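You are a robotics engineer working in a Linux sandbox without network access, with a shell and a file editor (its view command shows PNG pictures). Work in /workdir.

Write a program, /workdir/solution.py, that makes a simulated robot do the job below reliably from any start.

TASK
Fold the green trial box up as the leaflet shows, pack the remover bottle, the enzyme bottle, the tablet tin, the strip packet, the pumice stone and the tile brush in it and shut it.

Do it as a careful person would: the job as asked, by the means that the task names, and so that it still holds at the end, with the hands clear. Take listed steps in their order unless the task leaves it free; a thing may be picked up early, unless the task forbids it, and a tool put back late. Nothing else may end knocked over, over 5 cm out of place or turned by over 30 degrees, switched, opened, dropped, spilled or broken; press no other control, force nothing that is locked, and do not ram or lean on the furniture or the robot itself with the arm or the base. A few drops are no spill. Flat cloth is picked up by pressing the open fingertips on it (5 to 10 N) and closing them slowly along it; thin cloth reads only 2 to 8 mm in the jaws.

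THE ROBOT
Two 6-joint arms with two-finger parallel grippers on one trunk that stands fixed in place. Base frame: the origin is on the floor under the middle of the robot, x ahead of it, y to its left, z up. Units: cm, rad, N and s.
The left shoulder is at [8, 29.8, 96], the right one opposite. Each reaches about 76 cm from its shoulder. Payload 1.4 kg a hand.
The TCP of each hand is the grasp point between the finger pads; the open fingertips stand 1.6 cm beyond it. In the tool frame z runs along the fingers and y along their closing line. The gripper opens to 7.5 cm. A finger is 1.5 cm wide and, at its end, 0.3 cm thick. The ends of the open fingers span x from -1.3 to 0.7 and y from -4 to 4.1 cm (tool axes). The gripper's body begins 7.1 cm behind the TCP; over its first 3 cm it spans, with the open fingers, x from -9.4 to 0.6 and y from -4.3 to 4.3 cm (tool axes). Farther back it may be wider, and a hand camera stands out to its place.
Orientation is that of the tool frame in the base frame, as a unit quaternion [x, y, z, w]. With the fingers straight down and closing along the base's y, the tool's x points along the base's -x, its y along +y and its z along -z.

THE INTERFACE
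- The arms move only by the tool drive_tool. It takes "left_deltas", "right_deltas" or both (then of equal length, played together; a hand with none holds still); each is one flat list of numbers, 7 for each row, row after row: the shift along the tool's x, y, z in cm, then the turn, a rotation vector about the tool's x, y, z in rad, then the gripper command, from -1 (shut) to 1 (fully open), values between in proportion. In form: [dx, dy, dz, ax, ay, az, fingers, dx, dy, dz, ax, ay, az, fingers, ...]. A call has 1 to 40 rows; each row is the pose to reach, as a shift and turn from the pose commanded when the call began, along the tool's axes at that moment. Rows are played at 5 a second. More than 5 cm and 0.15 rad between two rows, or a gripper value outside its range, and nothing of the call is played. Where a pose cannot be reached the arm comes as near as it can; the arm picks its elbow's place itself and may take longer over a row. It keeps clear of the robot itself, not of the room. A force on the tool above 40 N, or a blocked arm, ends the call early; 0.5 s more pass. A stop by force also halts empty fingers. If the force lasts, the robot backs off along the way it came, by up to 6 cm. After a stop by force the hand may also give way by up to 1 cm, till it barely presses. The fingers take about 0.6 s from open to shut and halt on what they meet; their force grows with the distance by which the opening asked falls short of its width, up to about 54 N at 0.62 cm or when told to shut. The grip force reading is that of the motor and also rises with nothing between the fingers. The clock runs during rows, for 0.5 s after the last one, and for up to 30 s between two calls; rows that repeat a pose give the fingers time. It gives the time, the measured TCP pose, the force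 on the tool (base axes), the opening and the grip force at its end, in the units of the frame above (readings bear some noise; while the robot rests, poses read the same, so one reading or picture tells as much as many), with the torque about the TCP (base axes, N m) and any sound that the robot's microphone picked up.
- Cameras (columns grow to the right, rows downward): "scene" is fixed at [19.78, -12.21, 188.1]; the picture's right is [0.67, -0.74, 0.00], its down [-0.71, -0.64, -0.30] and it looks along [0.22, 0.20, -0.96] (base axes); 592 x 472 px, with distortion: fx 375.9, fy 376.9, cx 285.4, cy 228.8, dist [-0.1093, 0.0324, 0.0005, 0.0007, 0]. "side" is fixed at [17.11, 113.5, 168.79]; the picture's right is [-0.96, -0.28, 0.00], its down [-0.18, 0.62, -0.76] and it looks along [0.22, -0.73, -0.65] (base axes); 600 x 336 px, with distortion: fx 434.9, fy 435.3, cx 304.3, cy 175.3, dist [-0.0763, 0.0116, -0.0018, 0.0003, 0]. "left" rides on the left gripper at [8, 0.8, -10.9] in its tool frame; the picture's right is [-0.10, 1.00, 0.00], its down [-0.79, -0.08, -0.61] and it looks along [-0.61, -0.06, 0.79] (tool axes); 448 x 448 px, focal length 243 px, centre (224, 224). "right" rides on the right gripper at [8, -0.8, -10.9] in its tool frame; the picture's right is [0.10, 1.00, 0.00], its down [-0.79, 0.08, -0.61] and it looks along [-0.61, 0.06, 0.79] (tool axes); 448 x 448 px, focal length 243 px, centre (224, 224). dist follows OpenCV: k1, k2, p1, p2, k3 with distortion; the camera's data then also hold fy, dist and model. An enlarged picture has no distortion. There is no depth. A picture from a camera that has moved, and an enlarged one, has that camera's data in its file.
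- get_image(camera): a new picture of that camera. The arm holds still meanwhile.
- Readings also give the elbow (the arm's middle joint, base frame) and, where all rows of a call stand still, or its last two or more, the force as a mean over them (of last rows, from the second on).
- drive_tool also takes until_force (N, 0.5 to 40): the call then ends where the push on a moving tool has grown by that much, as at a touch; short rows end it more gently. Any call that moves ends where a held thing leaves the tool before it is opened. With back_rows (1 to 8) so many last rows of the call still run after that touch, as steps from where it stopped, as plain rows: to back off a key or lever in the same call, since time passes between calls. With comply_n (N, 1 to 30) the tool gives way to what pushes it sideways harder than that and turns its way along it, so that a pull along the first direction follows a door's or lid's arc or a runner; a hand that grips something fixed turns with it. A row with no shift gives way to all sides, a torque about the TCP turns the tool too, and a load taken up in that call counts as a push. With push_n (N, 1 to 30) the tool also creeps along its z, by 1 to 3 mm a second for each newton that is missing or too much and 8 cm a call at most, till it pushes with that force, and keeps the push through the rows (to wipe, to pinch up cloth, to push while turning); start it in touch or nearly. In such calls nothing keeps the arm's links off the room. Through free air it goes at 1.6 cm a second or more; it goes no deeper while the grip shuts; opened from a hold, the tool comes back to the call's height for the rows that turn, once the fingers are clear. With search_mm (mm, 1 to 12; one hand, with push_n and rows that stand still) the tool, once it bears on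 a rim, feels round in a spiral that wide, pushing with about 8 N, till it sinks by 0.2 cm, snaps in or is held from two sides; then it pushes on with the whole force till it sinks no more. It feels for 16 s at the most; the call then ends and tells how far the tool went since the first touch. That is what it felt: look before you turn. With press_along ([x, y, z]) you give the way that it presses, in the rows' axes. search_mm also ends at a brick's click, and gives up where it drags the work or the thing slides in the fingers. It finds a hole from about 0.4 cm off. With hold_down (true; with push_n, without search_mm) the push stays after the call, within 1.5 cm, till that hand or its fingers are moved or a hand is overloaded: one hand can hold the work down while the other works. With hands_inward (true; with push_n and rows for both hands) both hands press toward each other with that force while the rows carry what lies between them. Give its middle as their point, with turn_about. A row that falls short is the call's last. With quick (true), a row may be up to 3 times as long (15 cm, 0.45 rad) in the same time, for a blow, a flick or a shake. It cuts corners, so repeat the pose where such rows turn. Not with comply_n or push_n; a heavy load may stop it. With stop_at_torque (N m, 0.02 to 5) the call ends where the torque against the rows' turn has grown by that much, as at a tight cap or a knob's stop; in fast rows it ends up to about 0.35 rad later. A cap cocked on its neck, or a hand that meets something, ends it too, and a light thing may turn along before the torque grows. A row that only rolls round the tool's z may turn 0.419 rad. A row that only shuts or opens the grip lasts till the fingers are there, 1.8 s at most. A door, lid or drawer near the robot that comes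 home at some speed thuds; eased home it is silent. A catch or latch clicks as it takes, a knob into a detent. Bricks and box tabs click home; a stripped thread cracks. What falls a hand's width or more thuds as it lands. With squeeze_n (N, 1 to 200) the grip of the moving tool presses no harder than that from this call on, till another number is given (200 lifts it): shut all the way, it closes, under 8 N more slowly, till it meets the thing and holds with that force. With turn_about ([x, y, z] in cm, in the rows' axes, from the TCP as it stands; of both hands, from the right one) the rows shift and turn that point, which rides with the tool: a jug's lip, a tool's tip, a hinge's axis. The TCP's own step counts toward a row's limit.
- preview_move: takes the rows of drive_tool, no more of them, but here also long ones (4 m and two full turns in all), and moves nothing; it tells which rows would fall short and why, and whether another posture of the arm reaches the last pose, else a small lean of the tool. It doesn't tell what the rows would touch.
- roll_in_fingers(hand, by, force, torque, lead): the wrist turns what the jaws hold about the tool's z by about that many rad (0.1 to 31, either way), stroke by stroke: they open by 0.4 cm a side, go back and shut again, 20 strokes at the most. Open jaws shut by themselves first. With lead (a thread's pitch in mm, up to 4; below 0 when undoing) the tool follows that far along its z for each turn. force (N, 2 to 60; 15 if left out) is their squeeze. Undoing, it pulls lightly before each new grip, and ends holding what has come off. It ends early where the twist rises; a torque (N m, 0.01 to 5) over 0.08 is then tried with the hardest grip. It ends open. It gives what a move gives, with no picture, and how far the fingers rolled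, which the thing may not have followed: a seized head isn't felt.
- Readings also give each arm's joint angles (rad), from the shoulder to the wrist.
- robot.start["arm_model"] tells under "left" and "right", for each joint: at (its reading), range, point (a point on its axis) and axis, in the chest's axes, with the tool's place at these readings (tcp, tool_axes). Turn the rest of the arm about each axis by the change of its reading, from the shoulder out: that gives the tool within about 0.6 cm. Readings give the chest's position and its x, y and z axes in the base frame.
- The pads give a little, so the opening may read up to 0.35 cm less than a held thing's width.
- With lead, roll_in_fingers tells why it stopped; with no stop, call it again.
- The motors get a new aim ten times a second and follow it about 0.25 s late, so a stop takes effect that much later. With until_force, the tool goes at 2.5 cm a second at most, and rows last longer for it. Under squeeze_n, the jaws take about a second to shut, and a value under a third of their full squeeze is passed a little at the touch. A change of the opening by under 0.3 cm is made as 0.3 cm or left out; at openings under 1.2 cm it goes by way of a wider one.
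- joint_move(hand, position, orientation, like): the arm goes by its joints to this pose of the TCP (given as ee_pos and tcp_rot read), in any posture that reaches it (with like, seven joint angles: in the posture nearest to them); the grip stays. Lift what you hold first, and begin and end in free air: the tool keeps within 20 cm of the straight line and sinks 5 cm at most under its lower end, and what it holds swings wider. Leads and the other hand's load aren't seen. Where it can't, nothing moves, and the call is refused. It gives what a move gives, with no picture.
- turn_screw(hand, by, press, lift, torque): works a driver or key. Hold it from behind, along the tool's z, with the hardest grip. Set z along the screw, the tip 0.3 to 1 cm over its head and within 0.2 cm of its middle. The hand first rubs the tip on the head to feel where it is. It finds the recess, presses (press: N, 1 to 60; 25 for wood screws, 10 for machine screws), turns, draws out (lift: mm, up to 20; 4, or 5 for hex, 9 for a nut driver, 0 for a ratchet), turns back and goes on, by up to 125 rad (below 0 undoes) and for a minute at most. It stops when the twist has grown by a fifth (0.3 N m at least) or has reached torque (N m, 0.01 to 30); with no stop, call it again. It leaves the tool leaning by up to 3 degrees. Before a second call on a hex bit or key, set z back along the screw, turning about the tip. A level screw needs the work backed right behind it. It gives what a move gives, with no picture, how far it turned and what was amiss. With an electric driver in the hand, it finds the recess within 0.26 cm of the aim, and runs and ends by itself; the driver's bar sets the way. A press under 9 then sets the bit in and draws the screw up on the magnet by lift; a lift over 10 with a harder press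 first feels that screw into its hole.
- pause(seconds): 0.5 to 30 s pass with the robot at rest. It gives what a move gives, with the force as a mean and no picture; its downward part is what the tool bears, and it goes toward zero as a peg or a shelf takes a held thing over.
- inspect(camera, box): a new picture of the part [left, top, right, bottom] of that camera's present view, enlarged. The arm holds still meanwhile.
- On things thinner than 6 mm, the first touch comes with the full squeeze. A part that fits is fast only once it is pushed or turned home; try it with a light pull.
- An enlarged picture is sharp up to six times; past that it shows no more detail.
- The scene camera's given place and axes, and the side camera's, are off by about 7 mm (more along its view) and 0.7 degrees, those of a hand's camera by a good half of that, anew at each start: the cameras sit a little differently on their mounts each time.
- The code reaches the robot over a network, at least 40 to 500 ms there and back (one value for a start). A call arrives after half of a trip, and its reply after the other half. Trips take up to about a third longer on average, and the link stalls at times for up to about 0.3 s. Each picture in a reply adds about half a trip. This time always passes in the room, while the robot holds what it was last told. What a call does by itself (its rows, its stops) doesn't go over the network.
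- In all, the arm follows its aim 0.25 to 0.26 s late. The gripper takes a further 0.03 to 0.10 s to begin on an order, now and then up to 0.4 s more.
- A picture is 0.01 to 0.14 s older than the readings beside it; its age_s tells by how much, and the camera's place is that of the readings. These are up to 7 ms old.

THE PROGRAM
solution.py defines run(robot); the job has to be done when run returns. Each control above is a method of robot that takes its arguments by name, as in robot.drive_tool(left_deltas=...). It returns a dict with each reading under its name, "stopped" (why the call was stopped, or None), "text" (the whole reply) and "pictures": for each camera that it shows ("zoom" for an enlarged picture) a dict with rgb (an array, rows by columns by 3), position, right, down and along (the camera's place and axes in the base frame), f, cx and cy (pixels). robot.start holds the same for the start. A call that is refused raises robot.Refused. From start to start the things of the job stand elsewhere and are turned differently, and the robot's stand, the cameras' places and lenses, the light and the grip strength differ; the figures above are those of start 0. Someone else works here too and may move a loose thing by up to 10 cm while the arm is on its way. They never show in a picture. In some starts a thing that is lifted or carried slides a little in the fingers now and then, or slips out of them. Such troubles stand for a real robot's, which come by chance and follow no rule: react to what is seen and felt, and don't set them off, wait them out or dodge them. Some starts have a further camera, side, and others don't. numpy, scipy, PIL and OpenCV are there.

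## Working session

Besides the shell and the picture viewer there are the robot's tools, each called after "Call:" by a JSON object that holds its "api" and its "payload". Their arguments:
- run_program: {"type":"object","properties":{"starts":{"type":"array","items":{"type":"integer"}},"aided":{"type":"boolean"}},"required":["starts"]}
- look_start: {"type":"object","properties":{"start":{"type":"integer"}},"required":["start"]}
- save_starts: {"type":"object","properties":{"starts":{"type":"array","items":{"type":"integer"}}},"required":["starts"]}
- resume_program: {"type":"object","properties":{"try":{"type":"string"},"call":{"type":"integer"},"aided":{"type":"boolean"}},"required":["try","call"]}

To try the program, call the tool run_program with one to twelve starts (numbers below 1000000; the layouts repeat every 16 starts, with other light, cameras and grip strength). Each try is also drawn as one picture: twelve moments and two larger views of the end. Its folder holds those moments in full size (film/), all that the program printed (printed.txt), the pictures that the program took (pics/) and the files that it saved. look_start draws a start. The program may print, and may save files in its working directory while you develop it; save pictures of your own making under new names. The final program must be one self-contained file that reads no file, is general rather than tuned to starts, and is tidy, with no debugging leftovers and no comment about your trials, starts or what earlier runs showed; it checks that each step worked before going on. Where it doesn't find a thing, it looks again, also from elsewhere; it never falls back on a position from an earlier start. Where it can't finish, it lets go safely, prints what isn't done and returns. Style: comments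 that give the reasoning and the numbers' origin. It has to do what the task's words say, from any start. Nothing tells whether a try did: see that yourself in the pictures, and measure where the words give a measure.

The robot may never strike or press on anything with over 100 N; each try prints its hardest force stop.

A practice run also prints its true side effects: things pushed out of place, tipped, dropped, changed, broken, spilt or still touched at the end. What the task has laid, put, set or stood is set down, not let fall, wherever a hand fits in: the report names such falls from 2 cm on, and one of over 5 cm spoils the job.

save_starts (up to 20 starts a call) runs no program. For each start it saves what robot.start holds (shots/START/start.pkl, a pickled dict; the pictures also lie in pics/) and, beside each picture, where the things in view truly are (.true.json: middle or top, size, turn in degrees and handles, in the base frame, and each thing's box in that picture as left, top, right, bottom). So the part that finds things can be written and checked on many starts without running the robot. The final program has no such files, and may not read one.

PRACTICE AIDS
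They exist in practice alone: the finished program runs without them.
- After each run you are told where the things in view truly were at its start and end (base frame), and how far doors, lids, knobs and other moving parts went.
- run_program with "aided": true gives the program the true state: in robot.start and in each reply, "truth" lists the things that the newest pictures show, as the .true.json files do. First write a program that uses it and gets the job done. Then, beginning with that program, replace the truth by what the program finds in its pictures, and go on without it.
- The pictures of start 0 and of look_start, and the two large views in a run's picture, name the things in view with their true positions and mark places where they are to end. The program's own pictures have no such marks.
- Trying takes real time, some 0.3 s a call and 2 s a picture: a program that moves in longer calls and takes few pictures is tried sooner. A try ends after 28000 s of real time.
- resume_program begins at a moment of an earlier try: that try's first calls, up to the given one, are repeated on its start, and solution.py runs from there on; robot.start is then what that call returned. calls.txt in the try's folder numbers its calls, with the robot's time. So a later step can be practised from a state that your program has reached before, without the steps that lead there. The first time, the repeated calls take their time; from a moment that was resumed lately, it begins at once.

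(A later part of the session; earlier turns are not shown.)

```bash
cd /workdir && cat vis.py rig.py
```

```text
from core import *

CARD = 0.25


def mirrored(points):
    return [(-u, v) for u, v in points[::-1]]


def symmetric(half):
    return half + mirrored(half)


def _panels():
    P = {"base": (None, (0, -9.25), (1, 0), symmetric([(10.15, -9.15), (10.15, 9.15)])),
         "front": ("base", (0, -9.15), (-1, 0), symmetric([(10.2, -14.4), (10.2, -9.15)])),
         "top": ("front", (0, -14.48), (-1, 0), symmetric([(9.72, -15.17), (9.75, -14.4)])),
         "inner": ("top", (0, -15.17), (-1, 0), symmetric([(3.7, -20.29), (3.95, -20.59), (7.1, -20.59), (7.35, -20.29), (9.42, -20.29), (9.72, -15.17)])),
         "back": ("base", (0, 9.15), (1, 0), symmetric([(10.1, 9.15), (10.1, 14.4)])),
         "lid": ("back", (0, 14.45), (1, 0), symmetric([(9.68, 14.4), (9.68, 31.72)])),
         "flap": ("lid", (0, 31.74), (1, 0), symmetric([(9.08, 31.72), (7.89, 36.12)]))}
    side = [(10.15, -8.75), (15.3, -8.75), (15.3, 8.75), (10.15, 8.75)]
    ear = [(10.45, 8.75), (15.1, 8.75), (15.1, 12.75), (14.13, 14.65), (10.45, 14.65)]
    wing = [(9.68, 15.1), (10.5, 15.28), (11.38, 15.83), (12.3, 16.83), (13.18, 18.15), (14.06, 20.0),
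            (14.06, 29.26), (9.68, 31.06)]
    for name, s in (("far", 1), ("near", -1)):
        flip = (lambda points: points) if s > 0 else mirrored
        P[name] = ("base", (s * 10.15, 0), (0, -s), flip(side))
        P[name + " back ear"] = (name, (0, 8.8), (1, 0), flip(ear))
        P[name + " front ear"] = (name, (0, -8.8), (-1, 0), flip([(u, -v) for u, v in ear[::-1]]))
        P[name + " wing"] = ("lid", (s * 9.69, 0), (0, -s), flip(wing))
    return P


PANELS = _panels()


def panel_poses(angles):
    """Each panel's (R, t) from the flat blank's mid-plane to the box frame; angles in degrees."""
    poses = {}
    for name, (parent, pivot, axis, _) in PANELS.items():
        R, t = poses[parent] if parent else (np.eye(3), np.array([0, 0, CARD / 2]))
        a = angles.get(name, 0.0)
        if a:
            r, c = turn((*axis, 0), np.radians(a)), np.array([*pivot, 0.0])
            R, t = R @ r, t + R @ (c - r @ c)
        poses[name] = R, t
    return poses


def _rim(spacing=0.8):
    names, points, tangents = [], [], []
    for k, (name, (_, _, _, outline)) in enumerate(PANELS.items()):
        V = np.array(outline, float)
        for a, b in zip(V, np.roll(V, -1, 0)):
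            n = max(1, int(round(np.linalg.norm(b - a) / spacing)))
            for t in (np.arange(n) + 0.5) / n:
                names.append(k), points.append([*(a + t * (b - a)), 0]), tangents.append([*unit(b - a), 0])
    return np.array(names), np.array(points), np.array(tangents)


RIM_PANEL, RIM_POINT, RIM_TANGENT = _rim()
CORNERS = [np.array([(u, v, z) for u, v in p[3] for z in (-CARD / 2, CARD / 2)]) for p in PANELS.values()]


class View:
    def __init__(self, pic):
        self.rgb = pic["rgb"]
        self.p = np.array(pic["position"], float)
        self.R = Rotation.from_matrix(np.column_stack([pic["right"], pic["down"], pic["along"]])).as_matrix()
        self.f = np.array([pic["f"], pic.get("fy", pic["f"])], float)
        self.c = np.array([pic["cx"], pic["cy"]], float) - 0.5
        self.dist = np.array(pic["dist"], float) if pic.get("dist") is not None else None
        smooth = cv2.GaussianBlur(self.rgb.astype(np.float32), (0, 0), 0.8)
        r, g, b = smooth[..., 0], smooth[..., 1], smooth[..., 2]
        self.green = (g - r) / (g + r + 8)
        self.light = (r + g + b) / 3

    def lens(self, C):
        z = np.maximum(C[..., 2:], 0.5)
        xy = C[..., :2] / z
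        if self.dist is not None:
            k1, k2, p1, p2, _ = self.dist
            x, y = xy[..., 0], xy[..., 1]
            r = np.minimum(x * x + y * y, 2.0)
            f = 1 + k1 * r + k2 * r * r
            xy = np.stack([x * f + 2 * p1 * x * y + p2 * (r + 2 * x * x), y * f + p1 * (r + 2 * y * y) + 2 * p2 * x * y], -1)
        return xy * self.f + self.c

    def project(self, X):
        return self.lens((np.asarray(X, float) - self.p) @ self.R)


def sample(image, px):
    px = px.astype(np.float32)
    return cv2.remap(image, px[..., 0], px[..., 1], cv2.INTER_LINEAR, borderMode=cv2.BORDER_CONSTANT, borderValue=float("nan"))


def silhouette(view, R, t, poses, scale=1.0):
    """Mask of the box whose frame lies at (R, t) in the camera's frame."""
    mask = np.zeros((int(view.rgb.shape[0] * scale), int(view.rgb.shape[1] * scale)), np.uint8)
    for corners, (Rp, tp) in zip(CORNERS, poses.values()):
        px = (view.lens((corners @ Rp.T + tp) @ R.T + t) + 0.5) * scale - 0.5
        cv2.fillConvexPoly(mask, cv2.convexHull(np.round(np.clip(px, -3e4, 3e4) * 8).astype(np.int32)), 1, shift=3)
    return mask


def rim_points(poses, flat, panel):
    Rs = np.array([p[0] for p in poses.values()])[panel]
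    ts = np.array([p[1] for p in poses.values()])[panel]
    return np.einsum("nij,nj->ni", Rs, flat) + ts


def outline(view, R, t, poses):
    """Points on the box's outline in this view: flat coordinates, panel, pixel, outward normal."""
    mask = silhouette(view, R, t, poses)
    flat = np.vstack([RIM_POINT + [0, 0, z] for z in (-CARD / 2, CARD / 2)])
    panel, tangent = np.tile(RIM_PANEL, 2), np.vstack([RIM_TANGENT] * 2)
    C = rim_points(poses, flat, panel) @ R.T + t
    px = view.lens(C)
    d = view.lens(rim_points(poses, flat + 0.1 * tangent, panel) @ R.T + t) - px
    n = np.stack([d[:, 1], -d[:, 0]], 1) / (np.linalg.norm(d, axis=1)[:, None] + 1e-9)
    inward = view.lens(rim_points(poses, flat + 0.1 * cross(UP[None], tangent), panel) @ R.T + t) - px
    n *= np.where((inward * n).sum(1) > 0, -1, 1)[:, None]
    half = len(RIM_POINT)
    ahead = ((px[:half] - px[half:]) * n[:half]).sum(1) > 0
    keep = np.r_[ahead, ~ahead] & (C[:, 2] > 3)
    H, W = mask.shape
    for gap in (2.0, 2.0 + 0.5 * view.f[0] / np.maximum(C[:, 2:], 3)):
        o = np.round(px + gap * n).astype(int)
        keep &= (o[:, 0] >= 0) & (o[:, 0] < W) & (o[:, 1] >= 0) & (o[:, 1] < H)
        keep &= mask[np.clip(o[:, 1], 0, H - 1), np.clip(o[:, 0], 0, W - 1)] == 0
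    return flat[keep], panel[keep], px[keep], n[keep]


def find_edges(view, px, n, span):
    """How far along each normal the card really ends against a lighter, not green ground (nan: not seen)."""
    s = np.arange(-span - 4, span + 4.01, 0.5)
    at = px[:, None] + s[None, :, None] * n[:, None]
    g, light = sample(view.green, at), sample(view.light, at)
    k = np.arange(6, len(s) - 6)
    inside, outside = (g[:, k - 6] + g[:, k - 4]) / 2, (g[:, k + 6] + g[:, k + 4]) / 2
    with np.errstate(invalid="ignore"):
        good = (inside > 0.07) & (outside < 0.04) & (light[:, k + 6] > 0.95 * light[:, k - 6])
        score = np.where(good, np.nan_to_num(g[:, k - 2] - g[:, k + 2]), 0) * np.exp(-0.5 * (s[k] / span) ** 2)
    best = score.argmax(1)
    rows = np.arange(len(px))
    j = k[best]
    level = (inside[rows, best] + outside[rows, best]) / 2
    window = g[rows[:, None], j[:, None] + np.arange(-4, 5)]
    rise = np.clip((window - level[:, None]) / (inside[rows, best] - outside[rows, best] + 1e-6)[:, None], -0.5, 0.5)
    return np.where(score[rows, best] > 0.03, s[j] + 0.5 * rise.sum(1), np.nan)


def pnp(view, R, t, angles={}, spans=(30, 30, 20, 12, 8, 5, 3, 3), prior=1.0):
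    poses = panel_poses(angles)
    R0, t0 = R, t
    for span in spans:
        flat, panel, px, n = outline(view, R, t, poses)
        if len(px) < 10: return None
        off = find_edges(view, px, n, span)
        ok = np.isfinite(off)
        if ok.sum() < 10: return None
        X = rim_points(poses, flat[ok], panel[ok]); n = n[ok]; goal = px[ok] + off[ok, None] * n
        for it in range(3):
            C = X @ R.T + t
            f = lambda x: ((view.lens(C @ rotmat(x[:3]).T + x[3:]) - goal) * n).sum(1)
            r = f(np.zeros(6)); J = np.stack([(f(np.eye(6)[i] * 1e-4) - r) / 1e-4 for i in range(6)], 1)
            w = 1 / (1 + (r / (span / 4)) ** 2)
            H = J.T @ (J * w[:, None])
            x = -np.linalg.solve(H + np.diag([1e3] * 3 + [span / 3.] * 3) * prior, J.T @ (w * r))
            R, t = rotmat(x[:3]) @ R, rotmat(x[:3]) @ t + x[3:]
    return dict(R=R, t=t, rms=np.sqrt(np.average(r * r, weights=w)), n=ok.sum(), H=H, X=X, goal=goal, nrm=n, inl=(np.abs(r) < 1.2).mean())
from vis import *

NO_FORCE = np.zeros(6)
PARK = np.array([-0.8, 0.1, 1.6, 1.3, 1.57, 0.0])


Body = namedtuple("Body", "centres aimed radii slack")
Choice = namedtuple("Choice", "result score margin swept")
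NO_CHOICE = Choice(None, -99, -99, None)
ARM_GAP = 1.2


def mutual_gap(a, b):
    return (np.minimum(cdist(a.centres, b.centres), cdist(a.aimed, b.aimed)) - a.radii[:, None] - b.radii).min()


class Hand(Arm):
    def __init__(self, name, start):
        super().__init__(start["arm_model"][name], np.array(start["chest position"]))
        self.name = name
        self.side = 1 if name == "left" else -1
        self.lag_middle = np.array([0, -2, -3, 1, 0, 0]) / 1000
        self.lag_half = np.array([5.5, 27, 16, 11, 13, 13]) / 1000
        self.backlash = np.array([3, 1, 0.5, 1, 2, 1.5]) / 1000
        self.way = np.zeros(6)
        self.q = np.array(start[name + "_joint angles"])[JOINTS]
        self.goal, self.sent = self.q.copy(), self.q.copy()
        self.opening = self.width = start[name + "_width"]
        self.force, self.felt = NO_FORCE, np.zeros(3)
        self.set_error(np.zeros(18))
        view = View(start["pictures"][name])
        R = Rotation.from_quat(start[name + "_tcp_rot"]).as_matrix()
        self.mount = R.T @ (view.p - start[name + "_ee_pos"]), R.T @ view.R
        self.shots, self.load = [], None

    def set_error(self, x):
        self.error = np.array(x)
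        self.base_turn, self.camera_turn = rotmat(x[6:9]), rotmat(x[15:18])
        self.base_shift = self.points[0] - self.base_turn @ self.points[0] + x[9:12]

    def true_chain(self, q):
        p, R, points, axes = self.chain(q + self.error[:6])
        B = self.base_turn
        return B @ p + self.base_shift, B @ R, points @ B.T + self.base_shift, axes @ B.T

    def pose(self, q):
        return self.true_chain(q)[:2]

    def ik(self, p, R):
        q = self.inverse(self.base_turn.T @ (p - self.base_shift), self.base_turn.T @ R)
        return None if q is None else q - self.error[:6]

    def links_now(self):
        return self.q - self.way * self.backlash

    def now(self):
        return self.pose(self.links_now())

    def camera(self, q):
        p, R = self.pose(q)
        return p + R @ (self.mount[0] + self.error[12:15]), R @ self.mount[1] @ self.camera_turn

    def push(self, q, load):
        """How far the joints' aims must lie beyond q for the tool to exert this force (N) and moment about the TCP (N cm)."""
        if not load.any():
            return 0.0
        p, _, points, axes = self.true_chain(q)
        return (cross(axes, p - points) @ load[:3] + axes @ load[3:]) / 100 / STIFFNESS

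    def hardness(self, q):
        """Upright stiffness at the TCP (N/cm): the higher, the more the joints' friction upsets a light touch."""
        p, _, points, axes = self.true_chain(q)
        J = cross(axes, p - points).T
        return np.linalg.inv(J / (100 * STIFFNESS) @ J.T)[2, 2]

    def body(self, q, width, force=NO_FORCE):
        """The arm's spheres where they truly are, and where the controller takes its aim to be."""
        aim = q + self.push(q, force)
        (centres, radii), (aimed, _) = spheres(self.true_chain(q), width), spheres(self.chain(aim), width)
        stops = min(np.minimum(a - self.limits[:, 0], self.limits[:, 1] - a).min() for a in (q, aim)) - 0.03
        return Body(centres, aimed, radii, min(20 * stops, plate_gap(aimed, radii) - 0.9, plate_gap(centres, radii) + 0.3))

    def body_now(self):
        return self.body(self.goal, self.opening, self.force)


class Frame:
    """Axes that lie on the table."""

    def __init__(self, x=0.0, y=0.0, yaw=0.0):
        self.place(x, y, yaw)

    def place(self, x, y, yaw):
        self.p, self.yaw, self.R = np.array([x, y, TABLE]), yaw, turn(UP, yaw)

    def at(self, *place):
        return self.p + self.R @ np.array(place, float)

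    def local(self, points):
        return (points - self.p) @ self.R


def panel_cloud(outline, spacing=0.9):
    polygon = np.array(outline, np.float32)
    lo, hi = polygon.min(0), polygon.max(0)
    grid = [(u, v) for u in np.linspace(lo[0], hi[0], int((hi[0] - lo[0]) / spacing) + 2)
            for v in np.linspace(lo[1], hi[1], int((hi[1] - lo[1]) / spacing) + 2)]
    return np.array([(u, v, 0) for u, v in grid if cv2.pointPolygonTest(polygon, (float(u), float(v)), True) > -0.2])


PANEL_CLOUDS = {name: panel_cloud(panel[3]) for name, panel in PANELS.items()}


class Box(Frame):
    def __init__(self, x, y, yaw, angles={}):
        super().__init__(x, y, yaw)
        self.angles = dict(angles)

    def seen_from(self, view):
        return view.R.T @ self.R, view.R.T @ (self.p - view.p)

    def cloud(self, names=PANELS):
        poses = panel_poses(self.angles)
        return np.vstack([PANEL_CLOUDS[n] @ poses[n][0].T + poses[n][1] for n in names]) @ self.R.T + self.p


class To:
    """A waypoint: where a point of the tool is to be, the tool's orientation, its opening and the force it exerts."""

    def __init__(self, hand, place, R, point, width, force, rows):
        self.hand, self.place, self.R, self.point = hand, place, R, point
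        self.width, self.force, self.rows = width, np.r_[force, cross(R @ point, force)], rows

    def joints(self):
        return self.hand.ik(self.place - self.R @ self.point, self.R)


def tip_corners(width):
    return np.array([(x, s * (width / 2 + t), TIP) for x in (-0.85, 0.65) for t in (0, 0.3) for s in (1, -1)])


def lowest(R, width):
    """The fingertip's corner that is nearest the table, in the tool frame."""
    C = tip_corners(width)
    return C[np.argmin(C @ R[2])]


class Finger:
    """A point of a hand, steered in a frame on the table."""

    def __init__(self, hand, frame, R, width=0.0, point=None):
        self.hand, self.frame, self.R, self.width = hand, frame, R, width
        self.point = lowest(R, width) if point is None else np.array(point, float)
        self.level = 0.0

    def to(self, place, force=(0, 0, 0), rows=1, R=None, width=None, point=None):
        F = self.frame
        return To(self.hand, F.at(*place) + self.level * UP, F.R @ (self.R if R is None else R),
                  self.point if point is None else np.array(point, float), self.width if width is None else width,
                  F.R @ np.array(force, float), rows)

    def where(self, point=None):
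        p, R = self.hand.now()
        return self.frame.local(p + R @ (self.point if point is None else point)) - self.level * UP


class Cloud:
    def __init__(self, *parts):
        self.tree = cKDTree(np.vstack([*parts, [0, 0, -1000]]))

    def gap(self, centres, radii):
        return (self.tree.query(centres, distance_upper_bound=12)[0] - radii).min()


def subdivided(rows):
    """The rows with others put between them, so that no step passes the drive's limits of 5 cm and 0.15 rad."""
    fine = {hand: [(hand.sent, hand.opening, hand.goal, hand.way, hand.force)] for hand in rows}
    for step in zip(*rows.values()):
        parts = 1
        for hand, row in zip(rows, step):
            (p0, R0), (p1, R1) = hand.chain(fine[hand][-1][0])[:2], hand.chain(row[0])[:2]
            parts = max(parts, int(max(np.linalg.norm(p1 - p0) / 4.6, np.linalg.norm(rotvec(R0.T @ R1)) / 0.14)) + 1)
        for hand, row in zip(rows, step):
            last = fine[hand][-1]
            fine[hand] += [tuple(a + (b - a) * i / parts for a, b in zip(last, row)) for i in range(1, parts + 1)]
    return {hand: r[1:] for hand, r in fine.items()}


class Rig:
    def __init__(self, robot):
        self.robot = robot
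        self.hands = {h: Hand(h, robot.start) for h in HANDS}
        self.left, self.right = self.hands["left"], self.hands["right"]
        self.left.other, self.right.other = self.right, self.left
        self.fixed = {c: View(p) for c, p in robot.start["pictures"].items() if c not in HANDS}
        self.box, self.holder, self.obstacles, self.clicks = None, None, {}, 0

    def read(self, reply):
        self.reply = reply
        self.clicks += str(reply.get("heard")).count("click")
        for h, hand in self.hands.items():
            hand.q = np.array(reply[h + "_joint angles"])[JOINTS]
            hand.width = reply[h + "_width"]
            hand.felt = np.array(reply.get(h + "_mean force", reply[h + "_wrist_force"]))

    def pause(self, seconds):
        self.read(self.robot.pause(seconds=seconds))

    def play(self, paths, rest=2, dither=0, period=1, **options):
        """paths: hand -> rows of (joint angles, opening, force)."""
        count = max(map(len, paths.values())) + rest
        rows = {}
        for hand, path in paths.items():
            last, way, rows[hand] = hand.links_now(), hand.way, []
            for k, (q, width, force) in enumerate(path + [path[-1]] * (count - len(path))):
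                way = np.clip(way + (q - last) / 0.002, -1, 1)
                shake = dither * (-1) ** (k // period) * (k < count - 1) * np.array([1, 1, -1, 1, 1, 1])
                sent = q + hand.lag_middle + (shake if dither else way) * hand.lag_half + way * hand.backlash + hand.push(q, force)
                rows[hand].append((np.clip(sent, hand.limits[:, 0] + 0.005, hand.limits[:, 1] - 0.005), width, q, way, force))
                last = q
        while rows[hand]:
            rows = self.send(subdivided(rows), options)

    def send(self, rows, options):
        """Play as many of the rows as one call takes; returns those that are left."""
        deltas = {}
        for hand, r in rows.items():
            p0, R0 = hand.chain(hand.sent)[:2]
            flat = []
            for row in r[:40]:
                p, R = hand.chain(row[0])[:2]
                flat += [*(R0.T @ (p - p0)), *rotvec(R0.T @ R), np.clip(row[1] / 3.75 - 1, -1, 1)]
            deltas[hand.name + "_deltas"] = [float(x) for x in flat]
        reply = self.robot.drive_tool(**deltas, **options)
        self.read(reply)
        stopped, row = reply["stopped"], re.search(r"row (\d+)", reply["stopped"] or "")
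        played = int(row[1]) if row else 40
        for hand, r in rows.items():
            hand.sent, hand.opening, hand.goal, hand.way, hand.force = r[:played][-1]
            if stopped:
                hand.sent, hand.goal, hand.force = hand.q.copy(), hand.q.copy(), NO_FORCE
        short = [f"{k}: {v}" for k, v in reply.items() if "out of reach" in k]
        if stopped or short:
            log("STOP", stopped, short, [(h.name, h.felt, round(mutual_gap(h.body_now(), h.other.body_now()), 1), round(h.body_now().slack, 1)) for h in self.hands.values()])
            # Card that gives way between the fingers is taken for a thing that has dropped out of them.
            if not stopped or "left the tool" not in stopped or any(hand.load is not None for hand in rows):
                raise Trouble(stopped or "a pose was out of reach")
        return {hand: r[played:] for hand, r in rows.items()}

    def line(self, hand, waypoints, speed):
        (p, R), width, force, point, rows = hand.pose(hand.goal), hand.opening, hand.force, waypoints[0].point, []
        place = p + R @ point
        for w in waypoints:
            spin = rotvec(R.T @ w.R)
            n = max(w.rows, int(np.ceil(max(np.linalg.norm(w.place - place), 12 * np.linalg.norm(spin)) / (speed / 5) - 1e-6)))
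            for t in np.arange(1, n + 1) / n:
                r = R @ rotmat(t * spin)
                q = hand.ik(place + t * (w.place - place) - r @ (point + t * (w.point - point)), r)
                if q is None or (q < hand.limits[:, 0] - 0.05).any() or (q > hand.limits[:, 1] + 0.05).any():
                    raise Trouble(f"the {hand.name} arm can't reach {np.round(w.place, 1)}")
                rows.append((q, width + t * (w.width - width), force + t * (w.force - force)))
            place, R, width, force, point = w.place, w.R, w.width, w.force, w.point
        return rows

    def move(self, *waypoints, speed=8.0, **options):
        """Straight lines through the waypoints of one or both hands; speed in cm/s."""
        ways = {}
        for w in waypoints:
            ways.setdefault(w.hand, []).append(w)
        self.play({hand: self.line(hand, w, speed) for hand, w in ways.items()}, **options)

    def swing(self, routes, width):
        """Move in joint space through free air; routes: hand -> joint angles to pass through."""
        paths = {}
        for hand, stops in routes.items():
            path, last = paths.setdefault(hand, []), hand.goal
            for q in stops:
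                n = int(np.max(np.abs(q - last) / [.09, .09, .1, .13, .13, .135])) + 1
                steps = np.arange(1, n + 1) / n
                if q is stops[-1]:
                    steps = 1 - (1 - np.arange(1, n + 4) / (n + 3)) ** 1.5
                path += [(last + t * (q - last), width, NO_FORCE) for t in steps]
                last = q
        self.play(paths, rest=2)

    def surroundings(self):
        return Cloud(*self.obstacles.values(), *([self.box.cloud()] if self.box else []))

    def travel(self, hand, q, width=None):
        """Swing to q by the first of several routes that keeps clear of everything."""
        width = hand.opening if width is None else width
        wide = max(width, hand.opening)
        cloud, other = self.surroundings(), hand.other.body_now()

        def gaps(q):
            centres, _, radii, slack = body = hand.body(q, wide)
            if hand.load is not None:
                p, R = hand.pose(q)
                centres, radii = np.vstack([centres, hand.load @ R.T + p]), np.r_[radii, [1.0] * len(hand.load)]
            return np.array([cloud.gap(centres, radii), (centres[:, 2] - radii).min() - TABLE, mutual_gap(body, other) - 1, slack + 1.5])

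        ends = [(end, np.minimum(gaps(end) - 0.3, 2.0)) for end in (hand.goal, q)]

        def shortfall(stops, enough):
            worst = 0.0
            for a, b in zip([hand.goal] + stops, stops):
                for t in np.linspace(0, 1, int(np.abs(b - a).max() / 0.05) + 2)[1:]:
                    at = a + t * (b - a)
                    need = np.minimum(*(least + 5 * np.abs(at - end).max() for end, least in ends))
                    worst = max(worst, (np.minimum(need, 2.0) - gaps(at)).max())
                    if worst > enough:
                        return worst
            return worst

        def lifted(q, height, back):
            p, R = hand.pose(q)
            above = hand.ik(p + height * UP - back * R[:, 2], R)
            return [] if above is None else [np.clip(above, hand.limits[:, 0] + 0.06, hand.limits[:, 1] - 0.06)]

        def routes():
            yield []
            rng = np.random.default_rng(0)
            high = (hand.goal + q) / 2 * [1, 0, 0, 0, 0.5, 1] + [0, 0.05, 1.5, 1.0, 0.785, 0]
            for middle in [[], [high]] + [[high + rng.normal(0, [.4, .2, .3, .4, .3, .3])] for _ in range(25)]:
                for height, back in ((3, 3), (8, 0), (2, 8), (15, 0)):
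                    yield lifted(hand.goal, height, back) + middle + lifted(q, height, back)

        best = 1e9, None
        for via in routes():
            best = min(best, (shortfall(via + [q], best[0]), via + [q]), key=lambda b: b[0])
            if best[0] <= 0:
                break
        log("   travel", hand.name, q, "vias", len(best[1]) - 1, "short", round(best[0], 1))
        if best[0] > 2.0:
            raise Trouble(f"the {hand.name} arm has no free way")
        self.swing({hand: best[1]}, width)

    def go(self, waypoint):
        q = waypoint.joints()
        if q is None or waypoint.hand.body(q, waypoint.width).slack < -1:
            raise Trouble(f"the {waypoint.hand.name} arm can't reach {np.round(waypoint.place, 1)}")
        other = waypoint.hand.other
        if not (self.holder and self.holder.hand is other) and mutual_gap(waypoint.hand.body(q, waypoint.width), other.body_now()) < 6:
            self.park(other)
        self.travel(waypoint.hand, q, waypoint.width)

    def park(self, hand):
        self.travel(hand, PARK)

    def look(self, camera, box=None):
        reply = self.robot.get_image(camera=camera) if box is None else self.robot.inspect(camera=camera, box=[int(b) for b in box])
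        view = View(next(iter(reply["pictures"].values())))
        if camera in HANDS:
            view.q = self.hands[camera].links_now()
            view.p, view.R = self.hands[camera].camera(view.q)
        else:
            view.p, view.R = self.fixed[camera].p, self.fixed[camera].R
        view.camera = camera
        return view

    def zoom(self, camera, points, margin=6):
        whole = self.fixed[camera]
        px = whole.project(points)
        size = np.array(whole.rgb.shape[1::-1])
        return self.look(camera, [*np.clip(px.min(0) - margin, 0, size - 20), *np.clip(px.max(0) + margin, 20, size)])


class Site:
    """What a step's hands have to keep clear of: the walls may be touched by the fingers only."""

    def __init__(self, obstacles, walls=(), other=None):
        self.obstacles, self.walls, self.other = Cloud(*obstacles), Cloud(*walls), other

    def rate(self, cost, result, waypoints):
        """The least room (cm) that these waypoints leave to stops, plate, table and obstacles, and what that is worth."""
        least, bodies = 9.0, []
        for w in waypoints:
            q = w.joints()
            if q is None:
                return NO_CHOICE
            centres, _, radii, slack = body = w.hand.body(q, w.width, w.force)
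            least = min(least, slack, (centres[8:, 2] - radii[8:]).min() - TABLE - 0.3)
            if least > -1.5:
                least = min(least, self.obstacles.gap(centres, radii) - 0.5, self.walls.gap(centres[8:], radii[8:]),
                            mutual_gap(body, self.other) - ARM_GAP if self.other else 9)
            if least <= -1.5:
                return NO_CHOICE
            bodies.append(body)
        swept = Body(*(np.concatenate(part) for part in list(zip(*bodies))[:3]), least)
        return Choice(result, worth(least) - cost, least, swept)

    def rank(self, options):
        """options: (cost, result, waypoints)."""
        return sorted((c for c in (self.rate(*o) for o in options) if c.result is not None), key=lambda c: -c.score)

    def choose(self, options):
        best = NO_CHOICE
        for option in sorted(options, key=lambda o: o[0]):
            if -option[0] <= best.score:
                break
            best = max(best, self.rate(*option), key=lambda c: c.score)
        return best


def worth(margin):
    return -2 * max(1.5 - margin, 0) - 8 * max(-margin, 0)


def pair(firsts, seconds, cost=lambda a, b: 0):
    """The best two choices, one of each ranked list, that keep clear of each other."""
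    best = NO_CHOICE
    for a in firsts:
        for b in seconds:
            if a.score + b.score <= best.score:
                break
            score = a.score + b.score - cost(a.result, b.result)
            if score > best.score:
                gap = mutual_gap(a.swept, b.swept) - ARM_GAP
                if gap > -1 and score + worth(gap) > best.score:
                    best = Choice((a.result, b.result), score + worth(gap), min(a.margin, b.margin, gap), None)
    return best
```

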